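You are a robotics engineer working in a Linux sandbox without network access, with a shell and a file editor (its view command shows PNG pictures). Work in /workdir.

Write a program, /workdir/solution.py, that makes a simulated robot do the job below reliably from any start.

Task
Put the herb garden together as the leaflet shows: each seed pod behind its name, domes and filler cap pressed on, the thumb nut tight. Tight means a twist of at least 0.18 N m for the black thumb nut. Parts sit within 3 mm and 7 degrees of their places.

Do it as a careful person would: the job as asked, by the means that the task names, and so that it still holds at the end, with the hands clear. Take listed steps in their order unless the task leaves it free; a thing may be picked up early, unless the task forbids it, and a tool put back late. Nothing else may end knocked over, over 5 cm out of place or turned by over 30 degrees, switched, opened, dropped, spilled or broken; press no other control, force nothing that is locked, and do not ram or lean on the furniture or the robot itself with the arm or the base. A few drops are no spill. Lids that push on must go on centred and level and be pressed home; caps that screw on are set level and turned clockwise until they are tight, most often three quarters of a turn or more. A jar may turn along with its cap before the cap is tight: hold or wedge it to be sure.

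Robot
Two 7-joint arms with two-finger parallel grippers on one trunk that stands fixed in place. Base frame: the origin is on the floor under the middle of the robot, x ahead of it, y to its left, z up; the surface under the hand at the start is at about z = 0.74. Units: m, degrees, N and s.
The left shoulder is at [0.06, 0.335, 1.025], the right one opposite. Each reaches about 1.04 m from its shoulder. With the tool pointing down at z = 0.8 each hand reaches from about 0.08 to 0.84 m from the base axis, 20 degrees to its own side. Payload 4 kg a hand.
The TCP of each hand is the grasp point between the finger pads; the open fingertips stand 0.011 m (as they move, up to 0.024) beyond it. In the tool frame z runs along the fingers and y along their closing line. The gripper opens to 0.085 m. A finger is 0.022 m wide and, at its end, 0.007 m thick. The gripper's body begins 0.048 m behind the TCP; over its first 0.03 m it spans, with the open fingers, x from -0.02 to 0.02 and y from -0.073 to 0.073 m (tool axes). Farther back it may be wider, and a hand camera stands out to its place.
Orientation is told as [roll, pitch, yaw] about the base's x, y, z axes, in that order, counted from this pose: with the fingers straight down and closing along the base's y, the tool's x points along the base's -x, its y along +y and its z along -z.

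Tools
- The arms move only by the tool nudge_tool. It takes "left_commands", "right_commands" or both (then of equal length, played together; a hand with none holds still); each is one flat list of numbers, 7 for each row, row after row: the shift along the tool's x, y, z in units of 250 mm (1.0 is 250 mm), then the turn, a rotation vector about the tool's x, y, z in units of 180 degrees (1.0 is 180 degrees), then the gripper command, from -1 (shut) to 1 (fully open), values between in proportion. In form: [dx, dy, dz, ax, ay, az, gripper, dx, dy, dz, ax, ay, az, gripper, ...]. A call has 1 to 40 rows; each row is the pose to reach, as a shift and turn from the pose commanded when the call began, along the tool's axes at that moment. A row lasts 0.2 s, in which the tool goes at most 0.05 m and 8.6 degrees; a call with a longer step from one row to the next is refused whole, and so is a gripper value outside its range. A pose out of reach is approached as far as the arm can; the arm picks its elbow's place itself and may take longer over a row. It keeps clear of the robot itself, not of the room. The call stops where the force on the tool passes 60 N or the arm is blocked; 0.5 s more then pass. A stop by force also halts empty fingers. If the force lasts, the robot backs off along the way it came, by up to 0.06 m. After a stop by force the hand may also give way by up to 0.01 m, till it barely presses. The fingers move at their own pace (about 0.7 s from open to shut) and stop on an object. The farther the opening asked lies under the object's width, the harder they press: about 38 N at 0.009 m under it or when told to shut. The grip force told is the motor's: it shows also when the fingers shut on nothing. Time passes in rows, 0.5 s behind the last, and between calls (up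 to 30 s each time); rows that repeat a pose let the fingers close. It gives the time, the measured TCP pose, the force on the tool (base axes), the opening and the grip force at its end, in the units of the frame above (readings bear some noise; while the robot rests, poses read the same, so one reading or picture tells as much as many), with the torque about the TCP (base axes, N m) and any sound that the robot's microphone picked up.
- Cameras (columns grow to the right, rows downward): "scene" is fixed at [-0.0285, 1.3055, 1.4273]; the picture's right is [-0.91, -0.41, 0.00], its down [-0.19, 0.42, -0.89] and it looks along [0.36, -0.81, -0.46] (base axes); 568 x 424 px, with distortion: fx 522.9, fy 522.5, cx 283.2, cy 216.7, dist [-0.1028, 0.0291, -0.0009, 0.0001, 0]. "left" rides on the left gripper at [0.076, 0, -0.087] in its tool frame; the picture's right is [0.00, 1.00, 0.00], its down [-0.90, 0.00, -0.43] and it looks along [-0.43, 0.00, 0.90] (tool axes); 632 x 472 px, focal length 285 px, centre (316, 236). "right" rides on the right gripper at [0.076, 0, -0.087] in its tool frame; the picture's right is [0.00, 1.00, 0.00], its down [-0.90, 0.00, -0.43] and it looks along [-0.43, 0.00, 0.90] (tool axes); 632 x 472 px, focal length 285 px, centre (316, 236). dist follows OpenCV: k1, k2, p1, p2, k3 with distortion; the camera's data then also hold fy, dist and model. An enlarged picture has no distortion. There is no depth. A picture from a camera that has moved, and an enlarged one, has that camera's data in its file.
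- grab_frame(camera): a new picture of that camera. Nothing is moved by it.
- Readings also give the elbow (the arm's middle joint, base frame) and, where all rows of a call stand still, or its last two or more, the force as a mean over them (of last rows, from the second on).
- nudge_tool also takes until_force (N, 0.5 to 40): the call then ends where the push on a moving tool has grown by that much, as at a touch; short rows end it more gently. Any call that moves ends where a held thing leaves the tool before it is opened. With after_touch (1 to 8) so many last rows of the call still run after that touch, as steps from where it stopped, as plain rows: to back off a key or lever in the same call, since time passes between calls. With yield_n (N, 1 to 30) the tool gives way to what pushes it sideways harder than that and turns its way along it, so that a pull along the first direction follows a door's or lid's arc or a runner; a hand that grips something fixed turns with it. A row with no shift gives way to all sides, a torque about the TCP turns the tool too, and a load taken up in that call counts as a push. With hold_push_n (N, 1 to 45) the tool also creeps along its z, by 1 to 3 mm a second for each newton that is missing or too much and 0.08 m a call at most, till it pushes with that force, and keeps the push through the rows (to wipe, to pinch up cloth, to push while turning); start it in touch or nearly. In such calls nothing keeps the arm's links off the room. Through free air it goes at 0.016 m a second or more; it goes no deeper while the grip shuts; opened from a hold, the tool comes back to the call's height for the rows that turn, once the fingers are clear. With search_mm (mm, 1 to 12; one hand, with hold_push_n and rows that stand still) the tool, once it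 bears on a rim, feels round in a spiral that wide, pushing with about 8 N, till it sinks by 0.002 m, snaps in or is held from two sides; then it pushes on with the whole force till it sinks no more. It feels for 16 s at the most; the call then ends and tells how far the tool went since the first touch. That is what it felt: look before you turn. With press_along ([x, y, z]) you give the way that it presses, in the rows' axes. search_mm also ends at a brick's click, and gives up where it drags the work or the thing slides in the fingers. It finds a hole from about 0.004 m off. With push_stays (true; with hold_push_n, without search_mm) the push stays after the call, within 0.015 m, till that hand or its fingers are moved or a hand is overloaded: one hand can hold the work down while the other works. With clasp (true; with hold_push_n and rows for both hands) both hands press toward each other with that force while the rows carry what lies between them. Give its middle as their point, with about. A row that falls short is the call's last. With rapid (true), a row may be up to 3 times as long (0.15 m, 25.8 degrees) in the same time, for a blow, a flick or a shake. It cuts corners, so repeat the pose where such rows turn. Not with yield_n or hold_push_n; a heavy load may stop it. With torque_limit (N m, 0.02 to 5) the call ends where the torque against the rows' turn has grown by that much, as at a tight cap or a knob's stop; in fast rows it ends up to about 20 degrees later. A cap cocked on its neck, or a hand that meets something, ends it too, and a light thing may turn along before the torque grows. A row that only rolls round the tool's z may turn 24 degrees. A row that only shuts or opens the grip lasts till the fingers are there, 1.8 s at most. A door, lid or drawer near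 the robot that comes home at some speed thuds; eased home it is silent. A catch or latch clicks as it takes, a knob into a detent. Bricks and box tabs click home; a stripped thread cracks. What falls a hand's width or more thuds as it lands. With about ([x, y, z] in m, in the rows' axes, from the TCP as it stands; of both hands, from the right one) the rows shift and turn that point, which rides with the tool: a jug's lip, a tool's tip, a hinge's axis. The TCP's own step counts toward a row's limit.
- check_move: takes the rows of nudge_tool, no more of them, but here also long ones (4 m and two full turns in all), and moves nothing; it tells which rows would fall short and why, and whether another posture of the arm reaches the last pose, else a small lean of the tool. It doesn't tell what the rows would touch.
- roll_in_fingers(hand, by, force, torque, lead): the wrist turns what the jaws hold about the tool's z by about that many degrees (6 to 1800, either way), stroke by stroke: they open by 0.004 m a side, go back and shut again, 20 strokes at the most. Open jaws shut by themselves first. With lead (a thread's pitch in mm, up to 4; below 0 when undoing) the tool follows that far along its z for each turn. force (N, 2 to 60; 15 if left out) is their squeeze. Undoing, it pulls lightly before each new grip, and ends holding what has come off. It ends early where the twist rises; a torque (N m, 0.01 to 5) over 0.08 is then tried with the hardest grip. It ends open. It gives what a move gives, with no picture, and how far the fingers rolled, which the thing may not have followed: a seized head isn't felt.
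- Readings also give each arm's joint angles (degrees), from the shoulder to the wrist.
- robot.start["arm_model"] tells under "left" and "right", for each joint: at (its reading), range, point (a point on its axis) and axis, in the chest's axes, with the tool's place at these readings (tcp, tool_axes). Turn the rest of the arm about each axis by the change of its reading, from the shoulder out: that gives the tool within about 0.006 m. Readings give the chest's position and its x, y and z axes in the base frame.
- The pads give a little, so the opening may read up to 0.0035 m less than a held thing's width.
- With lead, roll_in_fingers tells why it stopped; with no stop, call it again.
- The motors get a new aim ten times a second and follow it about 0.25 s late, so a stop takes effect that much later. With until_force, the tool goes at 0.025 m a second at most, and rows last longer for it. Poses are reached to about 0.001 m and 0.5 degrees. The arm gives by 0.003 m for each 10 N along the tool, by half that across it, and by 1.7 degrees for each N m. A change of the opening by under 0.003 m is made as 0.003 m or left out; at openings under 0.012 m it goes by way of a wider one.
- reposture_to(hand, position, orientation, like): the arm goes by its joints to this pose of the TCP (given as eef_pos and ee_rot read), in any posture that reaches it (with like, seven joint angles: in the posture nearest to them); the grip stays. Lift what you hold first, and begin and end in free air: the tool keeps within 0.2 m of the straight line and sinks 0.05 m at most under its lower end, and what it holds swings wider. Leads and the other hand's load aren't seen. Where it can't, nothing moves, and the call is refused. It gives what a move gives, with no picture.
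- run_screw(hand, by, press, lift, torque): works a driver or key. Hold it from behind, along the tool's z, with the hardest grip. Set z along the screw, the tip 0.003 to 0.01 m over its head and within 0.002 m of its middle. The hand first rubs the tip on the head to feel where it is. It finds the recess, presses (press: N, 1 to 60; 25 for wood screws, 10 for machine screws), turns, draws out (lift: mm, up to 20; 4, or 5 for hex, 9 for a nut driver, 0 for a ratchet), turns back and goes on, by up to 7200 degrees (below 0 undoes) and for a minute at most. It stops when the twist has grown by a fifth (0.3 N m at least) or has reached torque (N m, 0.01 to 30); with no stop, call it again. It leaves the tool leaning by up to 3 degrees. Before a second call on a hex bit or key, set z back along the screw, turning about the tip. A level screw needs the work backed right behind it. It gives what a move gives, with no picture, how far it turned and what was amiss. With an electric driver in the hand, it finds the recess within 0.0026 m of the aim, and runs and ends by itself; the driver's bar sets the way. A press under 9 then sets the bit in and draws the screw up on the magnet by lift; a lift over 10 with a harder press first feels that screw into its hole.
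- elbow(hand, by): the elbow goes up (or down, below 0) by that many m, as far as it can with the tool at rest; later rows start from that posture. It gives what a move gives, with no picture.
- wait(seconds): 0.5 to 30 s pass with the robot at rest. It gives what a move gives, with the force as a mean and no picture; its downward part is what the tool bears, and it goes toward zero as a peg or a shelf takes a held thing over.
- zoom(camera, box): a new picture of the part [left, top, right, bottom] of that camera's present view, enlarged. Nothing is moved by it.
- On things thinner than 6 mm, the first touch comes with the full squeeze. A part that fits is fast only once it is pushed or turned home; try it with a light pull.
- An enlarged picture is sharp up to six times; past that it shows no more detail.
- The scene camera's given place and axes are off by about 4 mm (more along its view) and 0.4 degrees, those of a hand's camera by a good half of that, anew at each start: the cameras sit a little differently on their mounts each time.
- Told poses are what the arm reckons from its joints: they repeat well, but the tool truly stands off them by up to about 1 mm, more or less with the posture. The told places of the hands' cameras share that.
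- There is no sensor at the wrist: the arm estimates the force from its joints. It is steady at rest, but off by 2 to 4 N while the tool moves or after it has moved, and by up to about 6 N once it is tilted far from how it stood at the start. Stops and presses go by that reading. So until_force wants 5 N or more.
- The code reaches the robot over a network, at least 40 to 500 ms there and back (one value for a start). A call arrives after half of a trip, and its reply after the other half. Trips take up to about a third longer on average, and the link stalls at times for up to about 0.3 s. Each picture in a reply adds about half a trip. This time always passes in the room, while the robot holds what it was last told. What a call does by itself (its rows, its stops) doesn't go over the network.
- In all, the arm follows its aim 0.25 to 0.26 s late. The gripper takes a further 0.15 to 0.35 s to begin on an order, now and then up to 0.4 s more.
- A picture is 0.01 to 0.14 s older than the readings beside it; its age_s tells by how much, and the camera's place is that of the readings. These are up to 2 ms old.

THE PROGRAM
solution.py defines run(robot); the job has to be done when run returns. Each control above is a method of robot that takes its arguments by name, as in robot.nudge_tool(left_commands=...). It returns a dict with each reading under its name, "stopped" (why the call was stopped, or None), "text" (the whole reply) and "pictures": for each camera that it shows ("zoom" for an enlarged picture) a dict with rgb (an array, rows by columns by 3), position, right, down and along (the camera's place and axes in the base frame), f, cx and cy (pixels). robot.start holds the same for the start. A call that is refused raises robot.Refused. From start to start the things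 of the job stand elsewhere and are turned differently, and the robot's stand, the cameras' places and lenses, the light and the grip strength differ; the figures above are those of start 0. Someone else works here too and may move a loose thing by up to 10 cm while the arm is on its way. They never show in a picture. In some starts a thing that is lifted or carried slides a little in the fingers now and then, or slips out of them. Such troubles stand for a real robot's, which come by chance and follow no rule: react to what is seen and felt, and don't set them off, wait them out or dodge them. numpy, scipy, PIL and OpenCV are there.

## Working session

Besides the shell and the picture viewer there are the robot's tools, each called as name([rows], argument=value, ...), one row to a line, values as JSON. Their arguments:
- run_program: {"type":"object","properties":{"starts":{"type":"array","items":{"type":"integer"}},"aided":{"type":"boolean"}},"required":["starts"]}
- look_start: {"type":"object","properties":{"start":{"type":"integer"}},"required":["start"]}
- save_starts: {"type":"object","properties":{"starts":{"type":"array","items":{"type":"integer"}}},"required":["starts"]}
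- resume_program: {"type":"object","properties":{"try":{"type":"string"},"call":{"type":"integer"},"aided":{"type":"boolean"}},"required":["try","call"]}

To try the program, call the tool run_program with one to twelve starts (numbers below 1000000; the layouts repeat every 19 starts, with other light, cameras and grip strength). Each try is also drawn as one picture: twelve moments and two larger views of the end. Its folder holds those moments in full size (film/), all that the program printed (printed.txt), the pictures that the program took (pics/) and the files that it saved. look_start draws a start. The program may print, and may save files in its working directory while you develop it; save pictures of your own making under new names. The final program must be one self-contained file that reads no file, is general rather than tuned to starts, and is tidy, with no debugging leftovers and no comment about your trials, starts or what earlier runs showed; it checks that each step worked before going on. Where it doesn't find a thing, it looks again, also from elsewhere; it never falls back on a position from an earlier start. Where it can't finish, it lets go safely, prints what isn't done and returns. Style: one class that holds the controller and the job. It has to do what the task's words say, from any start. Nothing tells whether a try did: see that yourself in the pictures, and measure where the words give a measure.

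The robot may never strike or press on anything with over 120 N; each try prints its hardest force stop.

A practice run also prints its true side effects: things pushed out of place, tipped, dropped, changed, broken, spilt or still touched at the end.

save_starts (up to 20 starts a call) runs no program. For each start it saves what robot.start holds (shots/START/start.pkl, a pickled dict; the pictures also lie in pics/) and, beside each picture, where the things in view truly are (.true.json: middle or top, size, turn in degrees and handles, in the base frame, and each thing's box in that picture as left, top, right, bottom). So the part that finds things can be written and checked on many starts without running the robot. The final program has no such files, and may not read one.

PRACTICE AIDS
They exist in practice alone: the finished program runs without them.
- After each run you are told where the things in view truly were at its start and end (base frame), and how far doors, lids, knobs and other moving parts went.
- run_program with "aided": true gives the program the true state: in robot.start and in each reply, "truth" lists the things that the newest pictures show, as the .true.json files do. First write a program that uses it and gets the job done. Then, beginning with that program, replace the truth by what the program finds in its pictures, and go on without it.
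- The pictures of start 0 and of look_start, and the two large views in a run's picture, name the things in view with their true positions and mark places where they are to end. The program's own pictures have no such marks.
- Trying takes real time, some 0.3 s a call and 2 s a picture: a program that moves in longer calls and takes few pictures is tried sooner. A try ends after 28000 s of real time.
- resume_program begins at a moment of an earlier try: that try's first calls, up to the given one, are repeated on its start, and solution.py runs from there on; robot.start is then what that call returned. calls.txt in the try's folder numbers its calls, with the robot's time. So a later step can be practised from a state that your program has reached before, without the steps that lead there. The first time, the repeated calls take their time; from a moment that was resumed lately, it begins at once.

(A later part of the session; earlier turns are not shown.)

```bash
cd /workdir; cat src/a_head.py
```

```text
"""Puts the herb garden together with two arms, guided by the hand cameras.

Lengths are in millimetres and angles in degrees. A pose is a 4 x 4 matrix in the base frame.
A part's own frame stands on the middle of its foot; the frames of trough, deck and hood have
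x along their length and y toward the post.
"""
from itertools import islice, product
from types import SimpleNamespace as Record

import cv2
import numpy as np
from scipy.optimize import least_squares, linear_sum_assignment
from scipy.spatial import KDTree
from scipy.spatial.transform import Rotation

HANDS = ('left', 'right')
TABLE = 740.0
WORKSPACE = ((180, 1020), (-760, 760))

# Pixel classes. A pixel is SEEN and of any number of colours, or COVERED by a known thing, or neither.
MAT, PALE, BLACK, BROWN, WOOD, CLEAR, BLUE, PURPLE, RED, ORANGE, YELLOW, GREEN, SEEN, COVERED = (
    1 << bit for bit in range(14))
HERBS = {'basil': GREEN, 'chive': PURPLE, 'dill': YELLOW, 'thyme': RED}
LABEL = GREEN | PURPLE | YELLOW | RED

# What is on the table, in the order in which it is looked for. The post stands in the holder.
LARGE = ('deck', 'trough', 'leaflet', 'hood', 'holder')
ROUND = (*HERBS, 'basket', 'dome', 'cap', 'dipstick', 'nut')
KIT = {kind: 4 if kind in ('basket', 'dome') else 1 for kind in (*LARGE, 'post', *ROUND)}

# The kit. Deck places are in the deck's frame, the others in the trough's.
DECK_FOOT, DECK_TOP = 64, 6
PLANT_HOLES = [(x, -7.9) for x in (-116, -50.4, 50.4, 116)]
LABEL_Y = -43.9
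FILLER_HOLE, DIPSTICK_HOLE = (83, 34.1), (-83, 36)
SOCKET_Y, RIM = 78.5, 72
POST_FOOT, SHOULDER, STUD_TOP = 30, 150, 181
HUB_Y, HUB_TOP = 46, 20
POST_TWIST = 3  # how far the post gives before the hood slips round on it
HOLDER_FLOOR, HOLDER_TOP = 6, 36
SNAP_ON = ('dome', 'cap')
TIGHT = .25  # N m: the twist that the nut has to take, with a margin over the 0.18 N m asked
ATTEMPTS = 4

# How each kind is held: its width, the height of the fingertips on it, the point between the
# pads, how far the jaws are driven under its width, and the turns of the jaws that suit it.
ANY_TURN = range(0, 360, 15)
GRIPS = {
    'deck': Record(width=14, tip=11, pinch=(0, 0, 24), squeeze=12, turns=(90, 270)),
    'basket': Record(width=47, tip=44, pinch=(0, 0, 53), squeeze=3.5, turns=ANY_TURN),
    'dome': Record(width=54, tip=7, pinch=(0, 0, 22), squeeze=2.5, turns=ANY_TURN),
    'cap': Record(width=28, tip=12, pinch=(0, 0, 21), squeeze=4, turns=ANY_TURN),
    'dipstick': Record(width=22, tip=53.5, pinch=(0, 0, 66), squeeze=4, turns=ANY_TURN),
    'post': Record(width=18, tip=120, pinch=(0, 0, 137), squeeze=12, turns=(0, 90, 180, 270)),
    'hood': Record(width=24, tip=2.5, pinch=(0, 4, 13), squeeze=12, turns=(270, 90)),
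    'nut': Record(width=30, tip=4, pinch=(0, 0, 13), squeeze=4, turns=ANY_TURN),
    **{herb: Record(width=30, tip=42, pinch=(0, 0, 51), squeeze=3.5, turns=ANY_TURN) for herb in HERBS},
}

# The robot.
DOWN = np.diag([-1., 1, -1, 1])
SHOULDERS = {'left': np.array([60., 335, 1025]), 'right': np.array([60., -335, 1025])}
UPPER_ARM, FOREARM, WRIST_TO_TCP = 420.8, 314.3, 309.5
NEAREST, FARTHEST = 275, 724
CAMERA = np.array([[0, -.9025, -.4307, 76], [1, 0, 0, 0], [0, -.4307, .9025, -87], [0, 0, 0, 1]])
WIDEST, RELEASE = 85, 8
LEANS = (0, 8, -8, 16, -16, 25, -25, 35, -35)
SURVEY_SPOTS = ((400, 130, 0), (590, 130, 20), (590, 450, 20), (420, 500, 0))
OTHER_SPOTS = ((330, 300, -10), (500, -30, 10), (660, 290, 35), (520, 620, 15))


class HerbGarden:
    """The controller (seeing, planning, moving) and the job."""

    class Setback(Exception):
        """A step did not work out; it may be tried again."""

    def __init__(self, robot):
        self.robot = robot
        self.scores = [] #DEV
        self.state = robot.start
        self.shapes = self.build_shapes()
        self.parts, self.steps = [], []
        self.working, self.snaps = 'left', 0
        self.mount = {hand: np.eye(4) for hand in HANDS}
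        self.mat, self.mat_colour = None, {}
        self.opening = {hand: WIDEST for hand in HANDS}
        self.held = {hand: None for hand in HANDS}

    # ---------------------------------------------------------------- geometry

    @staticmethod
    def frame(x=0., y=0., z=0., roll=0., pitch=0., yaw=0.):
        pose = np.eye(4)
        pose[:3, :3] = Rotation.from_euler('xyz', [roll, pitch, yaw], degrees=True).as_matrix()
        pose[:3, 3] = x, y, z
        return pose

    @staticmethod
    def apply(pose, points):
        return np.asarray(points) @ pose[:3, :3].T + pose[:3, 3]

    @staticmethod
    def shifted(pose, x=0., y=0., z=0.):
        moved = pose.copy()
        moved[:3, 3] += x, y, z
        return moved

    @staticmethod
    def heading(vector):
        return np.degrees(np.arctan2(vector[1], vector[0]))

    @staticmethod
    def resample(loop, spacing):
        """Evenly spaced points on a closed polygon, and the edge that each lies on."""
        closed = np.vstack([loop, loop[:1]])
        way = np.r_[0, np.cumsum(np.linalg.norm(np.diff(closed, axis=0), axis=1))]
        count = max(8, int(way[-1] / spacing))
        at = (np.arange(count) + .5) * way[-1] / count
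        points = np.column_stack([np.interp(at, way, column) for column in closed.T])
        return points, np.searchsorted(way, at) - 1

    def solid(self, colours, levels, core=(0, 0), at=(0, 0), on=None, lean=0.):
        """A convex body: a rectangle (half sizes: core) grown by a radius at each (z, radius).

        With `on` it is a flat mark on that body of its shape, on its underside if at z = 0.
        `lean` shears it along y.
        """
        angles = np.radians(np.arange(4.5, 360, 9))
        circle = np.column_stack([np.cos(angles), np.sin(angles)])

        def ring(z, radius, inset=0.):
            half = np.maximum(np.array(core) - max(inset - radius, 0), 0)
            flat = np.sign(circle) * half + circle * max(radius - inset, .01) + at
            return np.column_stack([flat + (0, lean * z), np.full(len(flat), z)])

        heights, radii = np.array(levels, float).T
        skin = [self.resample(ring(z, np.interp(z, heights, radii)), 4)[0]
                for z in np.unique(np.r_[heights, np.arange(heights[0], heights[-1], 14)])]
        skin += [self.resample(ring(heights[-1], radii[-1], inset), 10)[0]
                 for inset in np.arange(8, min(core) + radii[-1], 8)]
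        return Record(colours=colours, on=on, skin=np.vstack(skin),
                      corners=np.vstack([ring(z, radius) for z, radius in levels]))

    def skin(self, kind):
        return np.vstack([body.skin for body in self.shapes[kind] if body.on is None])

    def top(self, part):
        return self.apply(part.pose, self.skin(part.kind))[:, 2].max()

    def lying(self, kind):
        """The pose of a part that has rolled onto its side: its middle over the origin, its top toward x."""
        skin = self.skin(kind)
        poses = [self.frame(pitch=tilt) @ self.frame(*-skin.mean(axis=0)) for tilt in range(76, 105)]
        return min((self.shifted(pose, z=-self.apply(pose, skin)[:, 2].min()) for pose in poses),
                   key=lambda pose: self.apply(pose, skin)[:, 2].mean())

    def inverted(self, kind):
        return self.frame(z=self.skin(kind)[:, 2].max(), pitch=180)

    @staticmethod
    def tipped(pose):
        """By how many quarter turns a part is tipped: 0 upright, 1 on its side, 2 upside down."""
        return int(round(1 - pose[2, 2]))

    def build_shapes(self):
        """What each kind of thing looks like: its bodies, then the marks on them."""
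        solid = self.solid
        shapes = {
            'trough': [
                solid(PALE, [(0, 5), (3, 8), (RIM - 2, 8), (RIM, 6.5)], (157, 52)),
                solid(PALE, [(0, .5), (RIM, .5)], (18, 18), (0, SOCKET_Y)),
                solid(0, [(RIM, .3)], (9.2, 9.2), (0, SOCKET_Y), on=1)],
            'deck': [
                solid(PALE | LABEL, [(0, 5), (DECK_TOP, 5)], (153, 48)),
                solid(0, [(DECK_TOP, 3), (28, 3), (30, 1)], (4, 27)),
                *[solid(LABEL, [(DECK_TOP, .1)], (24.8, 6.8), (x, LABEL_Y), on=0)
                  for x, _ in PLANT_HOLES],
                *[solid(0, [(DECK_TOP, 21.2)], at=hole, on=0) for hole in PLANT_HOLES],
                solid(0, [(DECK_TOP, 10.5)], at=FILLER_HOLE, on=0),
                solid(0, [(DECK_TOP, 7.8)], at=DIPSTICK_HOLE, on=0)],
            'basket': [
                solid(BLACK, [(41.5, 23.5), (55, 23.5), (56, 22.5)]),
                solid(BLACK, [(0, 15), (2, 16), (41.5, 21.6)])],
            'dome': [solid(CLEAR | PALE, [(0, 27.2), (27, 27.2), (36, 21.2)])],
            'cap': [
                solid(BLUE, [(10.4, 13.7), (22.8, 13.7), (24, 12.5)]),
                solid(BLUE, [(0, 9), (2, 10.3), (10.4, 10.3)]),
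                solid(0, [(0, 8.8)], on=1)],
            'dipstick': [
                solid(ORANGE | WOOD, [(50.5, 11), (68.5, 11), (71, 8.5)]),
                solid(PALE | BLACK, [(0, 6), (2, 7.2), (50.5, 7.2)])],
            'post head': [
                solid(0, [(SHOULDER, .1)], (8.8, 8.8)),
                solid(0, [(SHOULDER, .1), (167.5, .1)], (5.9, 5.9)),
                solid(0, [(169, 3), (STUD_TOP - 1, 3), (STUD_TOP, 2.1)]),
                solid(0, [(167.5, .1)], (5.9, 5.9), on=1),
                solid(0, [(169, .1)], (4.6, 4.6), on=1),
                solid(0, [(STUD_TOP, 2.1)], on=2)],
            'hood': [
                solid(PALE, [(0, 1), (3, 4), (17, 4), (20, 1)], (136, 20), (0, -37.5)),
                solid(PALE, [(0, .5), (HUB_TOP, .5)], (15, 15), (0, HUB_Y)),
                solid(PALE, [(2, 1), (16, 1)], (11, 23), (0, 8.5)),
                solid(0, [(HUB_TOP, .2)], (6.3, 6.3), (0, HUB_Y), on=1)],
            'nut': [
                solid(BLACK, [(0, 14), (1.3, 15.2), (15.2, 15.2), (18, 12.5)]),
                solid(0, [(0, 4.2)], on=0)],
            'holder': [
                solid(WOOD, [(0, 1), (HOLDER_TOP, 1)], (24, 59), (0, -30)),
                solid(BROWN | BLACK, [(HOLDER_TOP, 8.3)], at=(0, -63), on=0)],
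            'leaflet': [solid(PALE, [(0, 1), (260, 1)], (210, 1), lean=.577)],
        }
        for herb, colour in HERBS.items():
            shapes[herb] = [solid(colour, [(46, 15), (52, 15), (54, 13.2)]),
                            solid(BROWN | BLACK, [(0, 11.5), (1.5, 12.5), (28, 15), (46, 15)])]
        shapes['post'] = [solid(0, [(0, .1), (SHOULDER, .1)], (8.8, 8.8)), *shapes['post head'][1:3]]
        shapes['fallen post'] = [Record(**{**vars(body), 'colours': PALE | BLACK}) for body in shapes['post']]
        shapes['seated deck'] = [solid(0, [(DECK_TOP, 5)], (153, 48)), *shapes['deck'][1:]]
        for kind in ROUND:
            shapes['seated ' + kind] = shapes[kind][:1]
        shapes.update({'seated post': shapes['post head'], 'seated hood': shapes['hood'], 'hub': shapes['hood'][1::2]})
        return shapes
```

```bash
cd /workdir; cat src/b_see.py
```

```text
    # ---------------------------------------------------------------- seeing

    @staticmethod
    def project(view, points):
        local = (points - view.pose[:3, 3]) @ view.pose[:3, :3]
        return view.centre + view.focal * local[..., :2] / np.maximum(local[..., 2:], 5)

    @staticmethod
    def classes_at(view, pixels):
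        rows, columns = view.classes.shape
        u = np.clip(np.rint(pixels[..., 0]), 0, columns - 1).astype(int)
        v = np.clip(np.rint(pixels[..., 1]), 0, rows - 1).astype(int)
        return view.classes[v, u]

    def make_view(self, hand, picture):
        """Sorts a picture's pixels by colour, with the green mat as the reference."""
        rgb = cv2.GaussianBlur(picture['rgb'].astype(np.float32), (0, 0), .7) + 4
        sample = np.log(rgb[::4, ::4].reshape(-1, 3))
        red, blue = (sample[:, 1:2] - sample[:, ::2]).T
        mat = sample[(blue > .17) & (red > 0) & (red + blue > .3) & (sample[:, 1] > 3.9)]
        if len(mat) > 3000 or hand not in self.mat_colour:
            self.mat_colour[hand] = np.median(mat, axis=0)
        ratio = np.log(rgb) - self.mat_colour[hand]
        light = ratio.mean(axis=2)
        a, b = ratio[..., 0] - ratio[..., 1] - .16, ratio[..., 2] - ratio[..., 1] - .17
        chroma, hue = np.hypot(a, b), np.degrees(np.arctan2(b, a))

        def tinted(middle, spread, least, most=9.):
            return (abs((hue - middle + 180) % 360 - 180) < spread) & (chroma > least) & (chroma < most)

        lit = light > -1
        rules = {
            MAT: tinted(-133, 28, .13, .42) & (light > -1.3),
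            PALE: (chroma < .13) & (light > -.3) | (chroma < .18) & (light > 0) & (a > -.04),
            BLACK: (light < -1.3) | (light < -.03) & (chroma < .14) | (light < -.8) & (a > -.08),
            BROWN: tinted(-35, 40, .13) & (light < -.1),
            WOOD: tinted(-55, 18, .25, .68) & lit,
            CLEAR: (b - a > .08) & (chroma < .4) & (light > .1),
            BLUE: tinted(133, 25, .3), PURPLE: tinted(56, 22, .25) & lit,
            RED: tinted(-5, 20, .4) & lit, ORANGE: tinted(-54, 16, .62) & lit,
            YELLOW: tinted(-83, 12, .45) & lit, GREEN: tinted(-128, 20, .42) & lit}
        classes = np.full(light.shape, SEEN, np.uint16)
        for colour, mask in rules.items():
            classes[mask] |= colour
        classes[[0, 1, -2, -1]] = classes[:, [0, 1, -2, -1]] = 0
        grey = rgb.mean(axis=2)
        told = np.eye(4)
        told[:3] = np.column_stack([picture['right'], picture['down'], picture['along'],
                                    1000 * np.asarray(picture['position'])])
        view = Record(hand=hand, told=told, pose=told @ self.mount[hand], tool=self.tool(hand),
                      focal=picture['f'], centre=np.array([picture['cx'], picture['cy']]) - .5,
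                      classes=classes,
                      shades=np.dstack([grey, 1.5 * (rgb[..., 0] - rgb[..., 1]),
                                        1.5 * (rgb[..., 2] - rgb[..., 1])]))
        for box in self.hand_boxes(self.gap(hand))[:11]:
            corners = np.array(list(product(*box.T)))
            self.blank(view, self.apply(view.tool, corners), SEEN, 0)
        return view

    def blank(self, view, corners, colours, new_class):
        """Gives the pixels of these colours inside a body's outline another class."""
        distance = (corners - view.pose[:3, 3]) @ view.pose[:3, 2]
        if distance.max() > 5:
            mask = np.zeros(view.classes.shape, np.uint8)
            hull = cv2.convexHull(np.rint(self.project(view, corners)).astype(np.int32))
            cv2.fillConvexPoly(mask, hull, 1)
            cv2.polylines(mask, [hull], True, 1, int(3 * view.focal / max(distance.mean(), 60)) + 2)
            view.classes[(mask > 0) & (view.classes & colours > 0)] = new_class

    def without(self, view, parts, by_colour=False):
        """A copy of a view in which these parts count neither for nor against anything."""
        view = Record(**{**vars(view), 'classes': view.classes.copy()})
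        for part in parts:
            for body in self.shapes[part.kind]:
                colours = body.colours if by_colour and body.colours else SEEN
                self.blank(view, self.apply(part.pose, body.corners), colours, COVERED)
        return view

    def outline(self, shape, pose, view, spacing=2.5):
        """Points on a shape's outline in a view, their outward normals and the colours inside."""
        eye = view.pose[:3, 3]
        loops = []
        for body in shape:
            corners = self.apply(pose, body.corners)
            order = cv2.convexHull(self.project(view, corners).astype(np.float32), returnPoints=False)
            loop = corners[order[:, 0]]
            normals = np.cross(np.roll(loop, -1, axis=0) - loop, loop - eye)
            normals /= np.linalg.norm(normals, axis=1, keepdims=True) + 1e-9
            loops.append((loop, normals))
        rows = []
        for index, (body, (loop, normals)) in enumerate(zip(shape, loops)):
            length = np.linalg.norm(np.roll(loop, -1, axis=0) - loop, axis=1).sum()
            points, edge = self.resample(loop, np.clip(spacing, length / 160, length / 32))
            underneath = body.on is not None and not body.corners[0, 2]
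            keep = np.full(len(points), not underneath or (points[0] - eye) @ pose[:3, 2] > 0)
            for other, (_, walls) in enumerate(loops):
                in_front = other > body.on if body.on is not None else other != index
                if in_front and shape[other].on is None:
                    keep &= ((points - eye) @ walls.T).max(axis=1) > (.4 if other < index else -.2)
            rows.append((points[keep], normals[edge][keep], np.full(keep.sum(), body.colours),
                         np.full(keep.sum(), index)))
        return [np.concatenate(column) for column in zip(*rows)]

    def edges(self, shape, pose, view, reach):
        """Looks across a shape's outline for edges: how far off they are and how strong."""
        points, normals, colours, _ = self.outline(shape, pose, view)
        total = len(points)
        seen = self.classes_at(view, self.project(view, points)) & SEEN > 0
        points, normals, colours = points[seen], normals[seen], colours[seen, None]
        if len(points) < 8:
            return None
        pixel = np.median((points - view.pose[:3, 3]) @ view.pose[:3, 2]) / view.focal
        step = max(.5 * pixel, reach / 40)
        side = max(2, round(max(1.5 * pixel, 1.) / step))
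        count = int(reach / step) + 2 * side + 1
        offsets = step * np.arange(-count, count + 1)
        pixels = self.project(view, points[:, None] + offsets[:, None] * normals[:, None])
        shades = cv2.remap(view.shades, pixels.astype(np.float32), None, cv2.INTER_LINEAR,
                           borderMode=cv2.BORDER_REPLICATE)
        slope = np.linalg.norm(np.roll(shades, -1, axis=1) - np.roll(shades, 1, axis=1), axis=2)
        before, after = np.roll(slope, 1, axis=1), np.roll(slope, -1, axis=1)
        peak = (slope > before) & (slope >= after)
        peak[:, :side + 1] = peak[:, -side - 1:] = False
        offsets = offsets + step * (after - before) / np.maximum(4 * slope - 2 * before - 2 * after, 1e-6) * peak
        classes = self.classes_at(view, pixels)
        inside, outside = np.roll(classes, side, axis=1), np.roll(classes, -side, axis=1)
        fitting = (colours == 0) | (inside & colours > 0) & (outside & colours == 0)
        contrast = slope * max(1., pixel / step) / 2
        strength = peak * (classes & SEEN > 0) * (.25 + .75 * fitting) * contrast ** 2 / (contrast ** 2 + 40)
        return Record(points=points, normals=normals, offsets=offsets, strength=strength,
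                      pixel=pixel, total=total)

    def fit(self, shape, pose, views, slack, reach=6., about=None):
        """Moves a shape until its outline lies on the edges in the views.

        `slack` tells how far it may shift along and turn round the axes of the frame `about`.
        The result's `match` is the share of the visible outline that has found an edge,
        and `sharp` the mean strength of these edges.
        """
        about = self.frame(*pose[:3, 3]) if about is None else about
        slack = np.maximum(slack, 1e-4) * np.r_[1, 1, 1, np.radians([1, 1, 1])]
        axes, change = about[:3, :3], np.zeros(6)
        result = Record(pose=pose)
        for widths in ((reach / 2, reach / 2, reach / 3), (reach / 4, reach / 6, 0), (0, 0, 0)):
            found = [self.edges(shape, result.pose, view, max(3 * widths[0], 3)) for view in views]
            if not any(found):
                return Record(pose=pose, match=0., shown=0., count=0, sharp=0.)
            pivot, step = about[:3, 3] + axes @ change[:3], np.zeros(6)
            for width in np.repeat(widths, 2):
                stiffness, pull = np.diag(slack ** -2), -change / slack ** 2
                for seen in filter(None, found):
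                    sigma = max(width, .45, .7 * seen.pixel)
                    rates = np.hstack([seen.normals @ axes, np.cross(seen.points - pivot, seen.normals) @ axes])
                    near = seen.strength * np.exp(-.5 * ((seen.offsets - (rates @ step)[:, None]) / sigma) ** 2)
                    support = near.sum(axis=1)
                    seen.weight, seen.best = support / (support + .12), near.max(axis=1)
                    seen.target = (near * seen.offsets).sum(axis=1) / (support + 1e-9)
                    trust = seen.weight / max(seen.pixel, .6) ** 2
                    stiffness += rates.T @ (trust[:, None] * rates)
                    pull += rates.T @ (trust * seen.target)
                step = np.linalg.solve(stiffness, pull)
            change += step
            move = self.frame(*change[:3], *np.degrees(change[3:]))
            weights = np.concatenate([seen.weight for seen in found if seen])
            result = Record(pose=about @ move @ np.linalg.inv(about) @ pose,
                            match=np.mean(weights > .5), count=np.sum(weights > .5),
                            sharp=np.concatenate([seen.best for seen in found if seen]).mean(),
                            shown=max(len(seen.points) / seen.total for seen in found if seen))
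        return result

    def fit_around(self, shape, pose, view, slack, spread, step=2, pivot=(0, 0, 0)):
        """The best of the fits begun on a grid round a pose, for shapes with many close edges."""
        starts = [self.shifted(pose, x, y) for x, y in product(np.arange(-spread, spread + 1, step), repeat=2)]
        results = [self.fit(shape, start, [view], slack, 1.25 * step, start @ self.frame(*pivot)) for start in starts]
        return max(results, key=lambda result: result.sharp - np.linalg.norm(result.pose - pose) / (25 * spread + 1))

    def likeness(self, shape, pose, view):
        """How well the colours inside and outside a shape's outline agree with it (1 at best)."""
        points, normals, colours, owner = self.outline(shape, pose, view)
        pixel = np.linalg.norm(points - view.pose[:3, 3], axis=1, keepdims=True) / view.focal
        inside = self.classes_at(view, self.project(view, points - np.clip(2.5 * pixel, 2.5, 5) * normals))
        outside = self.classes_at(view, self.project(view, points + np.clip(2 * pixel, 3.5, 5) * normals))
        agree = np.where(inside & colours, 1., np.where(inside & MAT, -1., -.3)) - (outside & colours > 0)
        counts = (inside & SEEN > 0) & (colours > 0)
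        sums, totals = (np.bincount(owner, values * counts, len(shape)) for values in (agree, 1))
        weights = np.sqrt(totals) * [1 if body.on is None else .5 for body in shape]
        return (weights * sums / (totals + 1)).sum() / (weights.sum() + .5)

    def find_mat(self, views):
        """The outline of the mat that covers the table."""
        cell = 10
        xs, ys = (np.arange(low, high, cell) for low, high in WORKSPACE)
        grid = np.stack([*np.meshgrid(xs, ys), np.full((len(ys), len(xs)), TABLE)], axis=-1)
        seen = np.array([self.classes_at(view, self.project(view, grid)) for view in views])
        green = np.uint8(np.count_nonzero(seen & MAT, axis=0) > np.count_nonzero(seen, axis=0) / 2)
        count, labels = cv2.connectedComponents(cv2.morphologyEx(green, cv2.MORPH_OPEN, np.ones((3, 3))))
        if count < 2:
            raise self.Setback('the mat was not found')
        largest = labels == 1 + np.bincount(labels.ravel())[1:].argmax()
        return cv2.convexHull(np.float32(grid[largest][:, :2]))[:, 0]

    def proposals(self, shape, stances, views, area, cell):
        """Likely poses of a shape within a polygon: its top view is slid over the views' evidence."""
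        border = max(abs(body.corners[:, :2]).max() for body in shape) + 20
        corner = area.min(axis=0) - border
        xs, ys = (np.arange(low, high, cell) for low, high in zip(corner, area.max(axis=0) + border))
        grid = np.stack([*np.meshgrid(xs, ys, indexing='ij'), np.zeros((len(xs), len(ys)))], axis=-1)
        allowed = np.zeros(grid.shape[:2], np.uint8)
        cv2.fillConvexPoly(allowed, np.int32((area - corner)[:, ::-1] / cell), 1)
        above = Record(pose=self.frame(0, 0, 5000, 180), focal=5000., centre=np.zeros(2))
        classes, evidence = {}, {}

        def plan(level, colours):
            if level not in classes:
                classes[level] = np.array([self.classes_at(view, self.project(view, grid + (0, 0, level)))
                                           for view in views])
            if (level, colours) not in evidence:
                seen = classes[level]
                votes = np.where(seen & colours, 1., np.where(seen & MAT, -1., -.4 * (seen & SEEN > 0)))
                evidence[level, colours] = np.float32(votes.sum(axis=0) / ((seen > 0).sum(axis=0) + .3))
            return evidence[level, colours]

        scores = []
        for stance in stances:
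            points, normals, colours, _ = self.outline(shape, stance, above, cell)
            levels = TABLE + np.rint((points[:, 2] - TABLE) / (2 * cell)) * 2 * cell
            half = int(abs(points[:, :2]).max() / cell) + 3
            score = np.zeros(grid.shape[:2], np.float32)
            for level, colour in set(zip(levels[colours > 0], colours[colours > 0])):
                chosen = (levels == level) & (colours == colour)
                kernel = np.zeros((2 * half + 1,) * 2, np.float32)
                for offset, vote in ((-.75 * cell, .6), (1.5 * cell, -.4)):
                    cells = np.rint((points + offset * normals)[chosen, :2] / cell).astype(int) + half
                    np.add.at(kernel, tuple(cells.T), vote / (colours > 0).sum())
                score += cv2.filter2D(plan(level, colour), -1, kernel, borderType=cv2.BORDER_CONSTANT)
            scores.append(score * allowed)
        scores, poses = np.array(scores), []
        while len(poses) < 5 and scores.max() > .15:
            best, i, j = np.unravel_index(scores.argmax(), scores.shape)
            poses.append(self.shifted(stances[best], xs[i], ys[j]))
            alike = [np.trace(stance[:3, :3].T @ stances[best][:3, :3]) > 2.5 for stance in stances]
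            scores[alike, max(i - 5, 0):i + 6, max(j - 5, 0):j + 6] = 0
        return poses
```

```bash
cd /workdir; cat src/c_find.py
```

```text
    # ---------------------------------------------------------------- finding things

    def look(self, hand, at=None, field=None):
        """A new view from a hand's camera, enlarged round a point if a field width is given."""
        if field is None:
            return self.make_view(hand, self.call('grab_frame', camera=hand)['pictures'][hand])
        wide = self.robot.start['pictures'][hand]
        size = np.array(wide['rgb'].shape[1::-1])
        camera = Record(pose=self.tool(hand) @ CAMERA, focal=wide['f'], centre=size / 2)
        distance = np.linalg.norm(at - camera.pose[:3, 3])
        half = size / 2 * np.clip(field * camera.focal / distance / size[1], 1 / 5, 1)
        middle = np.clip(self.project(camera, np.asarray(at)), half, size - half)
        box = [int(round(edge)) for edge in (*(middle - half), *(middle + half))]
        return self.make_view(hand, self.call('zoom', camera=hand, box=box)['pictures']['zoom'])

    def stances(self, kind, area, upset):
        """Groups of poses in which a thing may rest, each with its area. After an upset it may have fallen."""
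        turns = range(0, 360, 5) if kind in LARGE else (0,)
        groups = [] if kind == 'post' else [[self.frame(yaw=turn) for turn in turns]]
        floors = [(TABLE, area)]
        if upset and kind not in LARGE:
            lying = self.lying(kind)
            groups.append([self.frame(yaw=turn) @ lying for turn in range(0, 360, 10 if kind in ROUND else 4)])
            groups += [[self.inverted(kind)]] * (kind in ROUND)
            if self.steps[0].part:
                top = self.apply(self.steps[0].part.pose, self.shapes['deck'][0].corners)
                floors.append((top[:, 2].max(), cv2.convexHull(np.float32(top[:, :2]))[:, 0]))
        return [([self.shifted(pose, z=level) for pose in group], area) for group in groups for level, area in floors]

    def looks(self, kind):
        return self.shapes['fallen post' if kind == 'post' else kind]

    def weigh(self, kind, pose, views):
        """The fit of a loose thing to the views, with the `likeness` of its colours; None if it isn't there."""
        shape, lying = self.looks(kind), self.tipped(pose) == 1
        slack, reach = (((10, 10, 3, 0, 0, 5), 14) if kind in LARGE else
                        ((8, 8, 0, 0, 0, 8), 8) if lying else ((4, 4, 0, 0, 0, 0), 6))
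        fits = [(self.fit(shape, pose, [view], slack, reach), view) for view in views]
        weights = np.array([result.shown ** 2 for result, _ in fits])
        scores = [result.shown and self.likeness(shape, result.pose, view) for result, view in fits]
        likeness = max(weights * scores) if kind == 'post' else weights @ scores / (weights.sum() + .05)
        if likeness <= .3:
            return None
        result = self.fit(shape, pose, views, np.multiply(slack, (1, 1, 0, 1, 1, 1)), reach)
        result.likeness = likeness
        return result

    def find(self, kind, views, area, upset=False):
        """The pose of the most likely thing of a kind within a polygon, or None.

        A fallen part has much the same colours in any stance, so its edges decide between them.
        """
        found = [self.weigh(kind, pose, views) for stances, area in self.stances(kind, area, upset)
                 for pose in self.proposals(self.looks(kind), stances, views, area, 7 if kind in LARGE else 4)]
        if upset and kind not in LARGE:
            ranks = [(fit.likeness * fit.sharp * fit.count ** .2, fit.pose) for fit in found
                     if fit and fit.likeness * fit.match > .3]
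        else:
            ranks = [(fit.likeness, fit.pose) for fit in found if fit]
        return max(ranks, key=lambda rank: rank[0], default=(0, None))[1]

    @staticmethod
    def around(part):
        """The area within which someone may have moved a part."""
        return part.pose[:2, 3] + 130 * np.array([(-1, -1), (1, -1), (1, 1), (-1, 1)])

    def missing(self):
        known = [part.kind for part in self.parts]
        return [kind for kind, count in KIT.items() for _ in range(count - known.count(kind))]

    def take_stock(self, views, kinds, upset):
        """Adds the things of these kinds that the views show to the known parts."""
        views = [self.without(view, self.parts, by_colour=True) for view in views]
        for kind in kinds:
            pose = self.find(kind, views, self.mat, upset)
            if pose is None and kind == 'post' and 'holder' not in self.missing():
                pose = self.shifted(self.part('holder').pose, z=HOLDER_FLOOR)
            if pose is not None:
                self.parts.append(Record(kind=kind, pose=pose, place=None, upset=upset and kind in ROUND))
                views = [self.without(view, self.parts[-1:], by_colour=True) for view in views]

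    def overview(self, hand, spots):
        """Views from high over these (x, y to the hand's own side, lean), for either hand."""
        views = []
        for x, y, lean in spots:
            spot = np.array([x, y * np.sign(SHOULDERS[hand][1]), TABLE + 360])
            yaw = self.heading(spot - SHOULDERS[hand]) + 180
            self.travel(hand, self.within_reach(hand, self.tool_pose(*spot, 0, lean, yaw)), WIDEST)
            views.append(self.look(hand))
        return views

    def views_of(self, hand, part):
        """Views of a part from above and close by, each from another side."""
        for swing, height in ((180, 70), (90, 110), (270, 110)):
            spot = np.r_[part.pose[:2, 3], self.top(part) + height]
            pose = self.tool_pose(*spot, yaw=self.heading(spot - SHOULDERS[hand]) + swing) @ self.frame(-30)
            self.travel(hand, self.above(hand, pose, WIDEST), WIDEST)
            yield self.look(hand)

    def survey(self):
        """Finds everything on the table and calibrates both cameras on the way."""
        self.parts, self.mount = [], {hand: np.eye(4) for hand in HANDS}
        views = [self.look(hand) for hand in HANDS]
        views += self.overview('right', SURVEY_SPOTS) + self.overview('left', SURVEY_SPOTS)
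        self.mat = self.find_mat(views)
        self.complete(views, (*LARGE, 'post'))
        for hand in HANDS:
            views += self.calibrate(hand)
        for view in views:
            view.pose = view.told @ self.mount[view.hand]
        for part in self.parts:
            if part.kind != 'post':
                part.pose = self.fit(self.shapes[part.kind], part.pose, views, (5, 5, 0, 0, 0, 3)).pose
        self.part('post').pose = self.shifted(self.part('holder').pose, z=HOLDER_FLOOR)
        self.complete(views, KIT)
        return views

    def complete(self, views, kinds, upset=False):
        """Looks for what is missing of these kinds, from other places too if need be."""
        for hand, spots in ((None, ()), *product(HANDS, (OTHER_SPOTS,))):
            wanted = [kind for kind in self.missing() if kind in kinds]
            if wanted:
                views += self.overview(hand, spots)
                self.take_stock(views, wanted, upset)

    def calibrate(self, hand):
        """Finds how the camera sits on the hand from views of the deck at two turns and heights."""
        deck = self.part('deck')
        probes = np.array(list(product((-100, 100), (-50, 50), (DECK_TOP,))), float)
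        views, sights = [], []
        for yaw, height in ((180, 380), (180, 190), (0, 190)):
            pose = self.tool_pose(*deck.pose[:2, 3], TABLE + height, yaw=yaw)
            self.travel(hand, self.within_reach(hand, pose @ self.frame(-76 + height / 8, 0, 87)), WIDEST)
            views.append(self.look(hand))
            result = self.fit(self.shapes['deck'], deck.pose, views[-1:], (9, 9, 4, .5, .5, 3), 10)
            if result.match < .7:
                raise self.Setback('the deck was not seen well enough to calibrate on')
            sights.append(self.apply(np.linalg.inv(views[-1].pose) @ result.pose, probes))

        def misfit(x):
            truth = self.apply(deck.pose @ self.frame(x[6], x[7], yaw=x[8]), probes)
            errors = [self.apply(view.told @ self.frame(*x[:6]), sight) - truth
                      for view, sight in zip(views, sights)]
            return np.r_[np.ravel(np.array(errors) * (1, 1, .5)) / .6, x[:3] / 2.5, x[3:6] / .25]

        solution = least_squares(misfit, np.zeros(9))
        self.log('calib', np.abs(solution.fun).max().round(1)) #DEV
        if abs(solution.fun).max() > 4.5:
            raise self.Setback('the views of the deck do not agree')
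        self.mount[hand] = self.frame(*solution.x[:6])
        return views

    def part(self, kind):
        for part in self.parts:
            if part.kind == kind:
                return part
        raise self.Setback(f'no {kind} was found')

    def forget(self, part):
        self.parts = [other for other in self.parts if other is not part]
        if part.place:
            part.place.part = None

    def load(self, hand):
        """What a hand holds, where it is now: a list of one part or none."""
        hold = self.held[hand]
        return [Record(kind=hold.part.kind, pose=self.tool(hand) @ hold.pose)] if hold else []

    def settle(self):
        """Lets the seated parts follow what they sit on."""
        for place in self.steps:
            if place.part:
                place.part.pose = place.base.pose @ place.pose

    def locate(self, part, view):
        """Measures a loose part in a close view; False if it is not where it was thought to be."""
        shape = self.looks(part.kind)
        view = self.without(view, [other for other in self.parts if other is not part and other.kind != 'post'], True)
        turn = 4 if part.kind in LARGE else 8 * (self.tipped(part.pose) == 1)
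        result = self.fit(shape, part.pose, [view], (8, 8, 0, 0, 0, turn), 7)
        found = result.match > .5 and result.shown > .2 and result.match + self.likeness(shape, result.pose, view) > 1.05
        self.scores = np.round([result.match, result.shown, self.likeness(shape, result.pose, view)], 2).tolist() #DEV
        if found:
            part.pose = result.pose
        return found

    def locate_top(self, hand, part):
        """Measures the head of the post or the hub of the hood in an enlarged view; False if it isn't there."""
        shape, slack, step, pivot = {
            'post': ('post head', (2, 2, 0, 0, 0, 1.5), 2, (0, 0, SHOULDER + HUB_TOP / 2)),
            'hood': ('hub', (3, 3, 1, 2, 2, 2), 4, (0, HUB_Y, HUB_TOP))}[part.kind]
        view = self.without(self.look(hand, self.apply(part.pose, pivot), 70), self.load(hand))
        result = self.fit_around(self.shapes[shape], part.pose, view, slack, 8, step, pivot)
        self.scores = round(float(result.sharp), 2), int(result.count) #DEV
        if result.sharp < .45 or result.count < 30:
            return False
        part.pose = result.pose
        if part.place:
            part.place.pose = np.linalg.inv(part.place.base.pose) @ part.pose
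            self.settle()
        return True

    def relocate(self, part, views):
        """Looks near by for a loose part that has gone from its place, or whose stance is in doubt."""
        self.forget(part)
        views = [self.without(view, self.parts, by_colour=True) for view in views]
        pose = self.find(part.kind, views, self.around(part), part.upset)
        if pose is None:
            raise self.Setback(f'the {part.kind} is no longer where it was')
        part.pose, part.upset = pose, False
        self.parts.append(part)

    def locate_trough(self, view, by_deck):
        """Measures the trough, by its own outline or that of the deck in it; False if it has been moved away."""
        trough = self.part('trough')
        view = self.without(view, [part for part in self.parts if part.place and part.kind != 'deck'] + self.load(view.hand))
        shape, offset = self.shapes['seated deck' if by_deck else 'trough'], self.frame(z=DECK_FOOT * by_deck)
        for spread, step in ((0, 6), (21, 7)):
            result = self.fit_around(shape, trough.pose @ offset, view, (6, 6, 0, 0, 0, 2), spread, step)
            if result.match > .8:
                break
        self.scores = round(float(result.match), 2), int(result.count), spread #DEV
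        if result.match < .58 or result.count < 20:
            return False
        trough.pose = result.pose @ np.linalg.inv(offset)
        self.settle()
        return True

    def relocate_trough(self, views):
        """Finds the trough in views from above, wherever it stands now."""
        trough, shape = self.part('trough'), self.shapes['trough']
        result = self.fit(shape, trough.pose, views, (6, 6, 0, 0, 0, 2))
        self.scores = round(float(result.match), 2) #DEV
        if result.match < .7:
            loose = [part for part in self.parts if part is not trough and not part.place and part.kind != 'deck']
            pose = self.find('trough', [self.without(view, loose, True) for view in views], self.around(trough))
            if pose is not None:
                result = max(result, self.fit(shape, pose, views, (6, 6, 0, 0, 0, 2)), key=lambda result: result.match)
        trough.pose = result.pose
        self.settle()

    def review(self, views):
        """Measures the known things anew in views from above, and forgets those that are gone."""
        self.relocate_trough(views)
        for part in [part for part in self.parts if not part.place and part.kind not in ('trough', 'post')]:
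            others = [other for other in self.parts if other is not part and other.kind != 'post']
            result = self.weigh(part.kind, part.pose, [self.without(view, others, True) for view in views])
            if result and result.match > .5:
                part.pose = result.pose
            else:
                self.forget(part)

    def locate_held(self, hand, view):
        """Measures how the part sits in the fingers now: it may have slid down, and a long one may have swung."""
        hold = self.held[hand]
        kind, pose = hold.part.kind, view.tool @ hold.pose
        about = self.shifted(view.tool, *self.apply(pose, GRIPS[kind].pinch) - view.tool[:3, 3])
        best, best_score = pose, .35
        for swing, slide in product((0,) if kind in ROUND else sorted(range(-24, 25, 3), key=abs), (0, 4, 8, 12)):
            guess = self.shifted(about @ self.frame(pitch=swing) @ np.linalg.inv(about) @ pose, z=-slide)
            slack = .7, .5, 1.5 if slide else .3, .2, 1.2 if swing else .3, .3
            handicap = .1 * (slide > 0) + .25 * (swing != 0) + (slide + abs(swing)) / 400
            if best_score < 1 - handicap:
                result = self.fit(self.shapes[kind], guess, [view], slack, 3, about)
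                score = result.match - handicap - np.linalg.norm(result.pose[:2, 3] - guess[:2, 3]) ** 2 / 60
                if score > best_score:
                    best, best_score = result.pose, score
        self.scores = best_score #DEV
        hold.pose, hold.part.pose = np.linalg.inv(view.tool) @ best, best

    def is_seated(self, part, view):
        """Whether a view shows a part in its place. Putting it in may have shifted the trough."""
        if part.kind == 'deck':
            result = self.fit_around(self.shapes['seated deck'], part.pose, view, (6, 6, 0, 0, 0, 3), 21, 7)
            pose = result.pose @ np.linalg.inv(part.place.pose)
            trough = self.fit(self.shapes['trough'], pose, [view], (4, 4, 0, 0, 0, 1))
            self.scores = np.round([result.match, trough.match, np.linalg.norm((trough.pose - pose)[:3, 3])], 2) #DEV
            if min(result.match - .7, trough.match - .5) < 0 or np.linalg.norm((trough.pose - pose)[:3, 3]) > 4:
                return False
            self.part('trough').pose = pose
            self.settle()
            return True
        self.locate_trough(view, by_deck=part.place.on == 'deck')
        shape = self.shapes['seated ' + part.kind]
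        slack, reach, pivot = (((2, 2, 1.5, 3, 1, 3), 7, (0, HUB_Y, HUB_TOP)) if part.kind == 'hood' else
                               ((1, 1, 3, 0, 0, 3 * (part.kind == 'post')), 5, (0, 0, 0)))
        result = self.fit(shape, part.pose, [view], slack, reach, part.pose @ self.frame(*pivot))
        off = np.linalg.norm(self.apply(result.pose, pivot) - self.apply(part.pose, pivot))
        self.scores = np.round([result.match, off, self.likeness(shape, result.pose, view)], 2) #DEV
        return (result.match > .65 and off < max(5.5, part.place.entry / 4)
                and self.likeness(shape, result.pose, view) >= 0)

    def locate_hood(self, hood, view):
        """The pose of the hood on its post, and how far it is turned against the trough."""
        view = self.without(view, [self.part('nut')])
        hub = hood.pose @ self.frame(0, HUB_Y, HUB_TOP)
        guesses = [hub @ self.frame(yaw=yaw) @ np.linalg.inv(hub) @ hood.pose for yaw in (0, -2, -4, 2)]
        seen = max((self.fit(self.shapes['hood'], guess, [view], (3, 3, 1, 1, 1, 3), 6, hub) for guess in guesses),
                   key=lambda result: result.match)
        view = self.without(view, [Record(kind='hood', pose=seen.pose)])
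        under = self.fit(self.shapes['trough'], self.part('trough').pose, [view], (6, 6, 0, 0, 0, 2))
        self.scores = np.round([seen.match, under.match], 2) #DEV
        if min(seen.match, under.match) < .45:
            raise self.Setback('the hood was not seen well')
        return seen.pose, self.heading((np.linalg.inv(under.pose) @ seen.pose)[:3, 0])
```

```bash
cd /workdir; cat src/d_move.py
```

```text
    # ---------------------------------------------------------------- the arms

    def call(self, control, **arguments):
        try:
            reply = getattr(self.robot, control)(**arguments)
        except self.robot.Refused as refusal:
            raise self.Setback(f'{control} was refused: {refusal}') from refusal
        self.state = {**self.state, **reply}
        self.snaps += 'heard: snap' in reply['text']
        return reply

    def tool_pose(self, *coordinates, **angles):
        """A pose of the tool; with no roll and pitch its fingers point straight down."""
        return self.frame(*coordinates, **angles) @ DOWN

    def tool(self, hand):
        return self.tool_pose(*1000 * np.array(self.state[hand + '_eef_pos']), *self.state[hand + '_ee_rot'])

    def gap(self, hand):
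        return 1000 * self.state[hand + '_finger_gap']

    @staticmethod
    def fingertip(gap):
        """How far the fingertips stand beyond the TCP at this opening."""
        return np.sqrt(57.15 ** 2 - (gap / 2 - 4.9) ** 2) - 32.3

    def hand_boxes(self, gap):
        """Boxes (low and high corner, tool frame) round fingers and palm, then camera and wrist."""
        half, tip = gap / 2, self.fingertip(gap)
        finger = np.array([
            [(-11, half, tip - 38), (11, half + 7.5, tip)],
            [(-11, half, tip - 45), (11, half + 14, tip - 7)],
            [(-19.5, half, tip - 62), (19.5, half + 20, tip - 40)],
            [(-14, half, tip - 62), (14, half + 32, tip - 45)],
            [(-19.5, half / 2 + 4, -92), (19.5, 58 + gap / 6, tip - 62)]])
        rest = [[(-20, -42, -100), (20, 42, -48)], [(65, -14, -115), (97, 14, -78)],
                [(-55, -20, -120), (70, 20, -80)], [(-44, -44, -330), (44, 44, -98)],
                [(35, -46, -162), (80, 46, -138)]]
        return np.vstack([finger, np.sort(finger * (1, -1, 1), axis=1), rest])

    @staticmethod
    def wrist(hand, pose):
        return pose[:3, 3] - WRIST_TO_TCP * pose[:3, 2] - SHOULDERS[hand]

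    def swing(self, hand, pose):
        """The hand's turn about the vertical, from 0 to 360 between the stops of its last joint."""
        return (self.heading(-pose[:3, 0]) - self.heading(self.wrist(hand, pose))) % 360

    def strain(self, hand, pose):
        """How awkward a pose is for an arm: 0 when easy, infinite when out of reach."""
        wrist = self.wrist(hand, pose)
        span = np.linalg.norm(wrist)
        if not NEAREST < span < FARTHEST:
            return np.inf
        rise = np.arcsin(wrist[2] / span) - np.arccos(
            (span ** 2 + FOREARM ** 2 - UPPER_ARM ** 2) / (2 * span * FOREARM))
        outward = wrist[:2] / np.linalg.norm(wrist[:2])
        forearm = np.r_[np.cos(rise) * outward, np.sin(rise)] @ pose[:3, :3]
        bend = np.degrees(np.arccos(forearm[2]))
        from_stop = min(180 - abs(self.heading(forearm)), 180 - abs(self.swing(hand, pose) - 180))
        across = -self.heading(wrist) * np.sign(SHOULDERS[hand][1])
        if not 15 < bend < 108 or from_stop < 15 or across > 73 or (pose[:2, :2] @ forearm[:2]) @ outward < 0:
            return np.inf
        return np.maximum([span - 690, 50 - from_stop, 30 - bend, across - 60], 0) @ (1 / 20, 1 / 15, 1 / 10, 1 / 8)

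    def within_reach(self, hand, pose):
        """The pose, drawn toward the shoulder or pushed away from it as far as the arm needs."""
        wrist = self.wrist(hand, pose)
        flat = np.linalg.norm(wrist[:2])
        near, far = np.sqrt(np.maximum(np.array([NEAREST, FARTHEST]) ** 2 - wrist[2] ** 2, 0))
        return self.shifted(pose, *wrist[:2] * (np.clip(flat, near, far) / flat - 1))

    def line(self, hand, start, goal, step=40.):
        """Poses from start to goal, a row apart, turning the way that the last joint allows."""
        ends = np.array([np.r_[pose[:3, 3], Rotation.from_matrix((pose @ DOWN)[:3, :3]).as_euler('xyz', degrees=True)]
                         for pose in (start, goal)])
        turn = (ends[1, 5] - ends[0, 5] + 180) % 360 - 180
        if abs(turn) > 5 or np.linalg.norm(ends[1, :2] - ends[0, :2]) > 100:
            joint = self.state[hand + '_joint angles'][6] * np.sign(-SHOULDERS[hand][1]) + 180
            swing = joint + (self.swing(hand, start) - joint + 180) % 360 - 180
            turn = (self.swing(hand, goal) + self.heading(self.wrist(hand, goal))
                    - swing - self.heading(self.wrist(hand, start)))
        way = np.r_[ends[1, :5] - ends[0, :5], turn]
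        count = int(max(np.linalg.norm(way[:3]) / step, np.linalg.norm(way[3:]) / 7.5)) + 1
        return [self.tool_pose(*ends[0] + way * (row + 1) / count) for row in range(count)]

    def nudge(self, hand, rows, **options):
        """Runs rows of (shift, rotation vector, opening); tells why the call stopped, if it did."""
        numbers = [float(number) for shift, turn, opening in rows
                   for number in (*np.divide(shift, 250), *np.divide(turn, 180), 2 * opening / WIDEST - 1)]
        stop = self.call('nudge_tool', **{hand + '_commands': numbers}, **options)['stopped']
        self.opening[hand] = rows[-1][2]
        hold = self.held[hand]
        if hold and (self.gap(hand) < hold.gap - 1.8 or 'held thing left' in (stop or '')):
            self.held[hand] = None
            self.forget(hold.part)
            raise self.Setback(f'the {hold.part.kind} slipped out of the fingers')
        return stop

    def follow(self, hand, poses, opening=None, **options):
        """Takes the tool through these poses, in as few calls as their rows allow."""
        opening = self.opening[hand] if opening is None else opening
        origin, poses = self.tool(hand), list(poses)
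        while poses:
            rows, last, back = [], np.zeros(6), np.linalg.inv(origin)
            while poses and len(rows) < 38 and np.linalg.norm(last[3:]) < 150:
                origin = poses.pop(0)
                step = back @ origin
                row = np.r_[step[:3, 3], Rotation.from_matrix(step[:3, :3]).as_rotvec(degrees=True)]
                count = int(max(np.linalg.norm(row[:3] - last[:3]) / 49, np.linalg.norm(row[3:] - last[3:]) / 8.5)) + 1
                rows += [(between[:3], between[3:], opening) for between in np.linspace(last, row, count + 1)[1:]]
                last = row
            stop = self.nudge(hand, rows, **options)
            if stop and not options and 'held thing left' not in stop:
                raise self.Setback(f'the {hand} hand was stopped: {stop}')
            if stop:
                return stop
        return None

    def move(self, hand, goal, step=30.):
        """Goes straight to a pose. After a push the arm's aim lies deep, so that may take a second go."""
        for _ in range(3):
            path = [self.within_reach(hand, pose) for pose in self.line(hand, self.tool(hand), goal, step)]
            self.follow(hand, path)
            if np.linalg.norm((path[-1] - self.tool(hand))[:3, 3]) < 4:
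                return
        raise self.Setback(f'the {hand} arm fell short of its goal')

    def rise(self, hand, height):
        """Goes straight up, by this much at least, till the hand and its load are clear."""
        self.move(hand, self.above(hand, self.shifted(self.tool(hand), z=height), self.gap(hand)))

    def grip(self, hand, opening):
        self.nudge(hand, [((0, 0, 0), (0, 0, 0), max(opening, 0))])

    def lower(self, hand, goal, force=6):
        """Goes over the goal and down to it, till a touch; tells how far above it the tool ends."""
        above = self.shifted(goal, z=self.tool(hand)[2, 3] - goal[2, 3])
        path = self.line(hand, self.tool(hand), above, 4) + self.line(hand, above, goal, 5)
        self.follow(hand, path, until_force=force)
        return self.tool(hand)[2, 3] - goal[2, 3]

    def push(self, hand, force, rows=8, **options):
        """Presses straight down with this force."""
        down = [float(value) for value in -self.tool(hand)[2, :3]]
        self.nudge(hand, [((0, 0, 0), (0, 0, 0), self.opening[hand])] * rows,
                   hold_push_n=force, press_along=down, **options)

    # ---------------------------------------------------------------- keeping clear

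    def obstacles(self, *left_out):
        """Points on the surfaces of all known things but these and what the hands hold."""
        left_out = [*left_out, *(hold.part for hold in self.held.values() if hold)]
        return np.vstack([np.zeros((1, 3))] + [self.apply(part.pose, self.skin(part.kind)) for part in self.parts
                                               if not any(part is other for other in left_out)])

    @staticmethod
    def bottom(pose, boxes):
        return pose[2, 3] + np.minimum(*(boxes * pose[2, :3]).transpose(1, 0, 2)).sum(axis=1).min()

    def room(self, cloud, pose, boxes, below=30.):
        """The least distance, up to 30, from boxes at a pose to the points, but for those well below them."""
        local = (cloud[cloud[:, 2] > self.bottom(pose, boxes) - below] - pose[:3, 3]) @ pose[:3, :3]
        near = ((local > boxes.min(axis=(0, 1)) - 30) & (local < boxes.max(axis=(0, 1)) + 30)).all(axis=1)
        local, boxes = np.float32(local[near, None]), np.float32(boxes)
        outside = np.maximum(np.maximum(boxes[:, 0] - local, local - boxes[:, 1]), 0)
        return np.sqrt((outside ** 2).sum(axis=2).min(initial=900))

    def is_free(self, hand, pose, cloud, gap):
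        """Whether hand and load pass here, well clear of what is known and over all small things."""
        bodies = [(pose, self.hand_boxes(gap))]
        hold = self.held[hand]
        if hold:
            bodies.append((pose @ hold.pose, np.array([[body.corners.min(axis=0), body.corners.max(axis=0)]
                                                       for body in self.shapes[hold.part.kind]])))
        return all(self.bottom(*body) > TABLE + 85 and self.room(cloud, *body) > 16 for body in bodies)

    def above(self, hand, pose, gap):
        """The lowest free pose over this one."""
        cloud = self.obstacles()
        for height in range(0, 400, 8):
            raised = self.within_reach(hand, self.shifted(pose, z=height))
            if self.is_free(hand, raised, cloud, gap):
                return raised
        raise self.Setback('there is no room over the work')

    def travel(self, hand, goal, opening=None):
        """Goes up as far as needed, across and down to the goal, with the other hand out of the way."""
        other = HANDS[hand == 'left']
        if self.working == other:
            self.park(other)
        self.working = hand
        start, cloud = self.tool(hand), self.obstacles()
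        gap = max(self.gap(hand), opening or 0)
        for height in np.arange(min(start[2, 3], goal[2, 3]), TABLE + 480, 15):
            first, second = (self.shifted(pose, z=max(0, height - pose[2, 3])) for pose in (start, goal))
            across = [self.within_reach(hand, pose) for pose in (first, *self.line(hand, first, second))]
            if all(self.is_free(hand, pose, cloud, gap) for pose in across):
                break
        else:
            raise self.Setback('there is no free way')
        if first[2, 3] > start[2, 3]:
            up = [self.within_reach(hand, pose) for pose in self.line(hand, start, first, 30)]
            if opening is not None and opening > self.opening[hand]:
                self.follow(hand, up)
                across = across[1:]
            else:
                across = up + across
        else:
            across = across[1:]
        if second[2, 3] > goal[2, 3]:
            across += [self.within_reach(hand, pose) for pose in (second, *self.line(hand, second, goal, 25))]
        self.follow(hand, across, opening)
        error = np.linalg.inv(across[-1]) @ self.tool(hand)
        if np.linalg.norm(error[:3, 3]) > 12 or np.trace(error[:3, :3]) < 2.99:
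            raise self.Setback(f'the {hand} arm fell short of its goal')

    def park(self, hand):
        side = np.sign(SHOULDERS[hand][1])
        spot = np.array([400, 520 * side, TABLE + 330])
        swing = np.clip(self.swing(hand, self.tool(hand)), 90, 270)
        self.travel(hand, self.tool_pose(*spot, yaw=self.heading(spot - SHOULDERS[hand]) + swing))
        self.working = None
```

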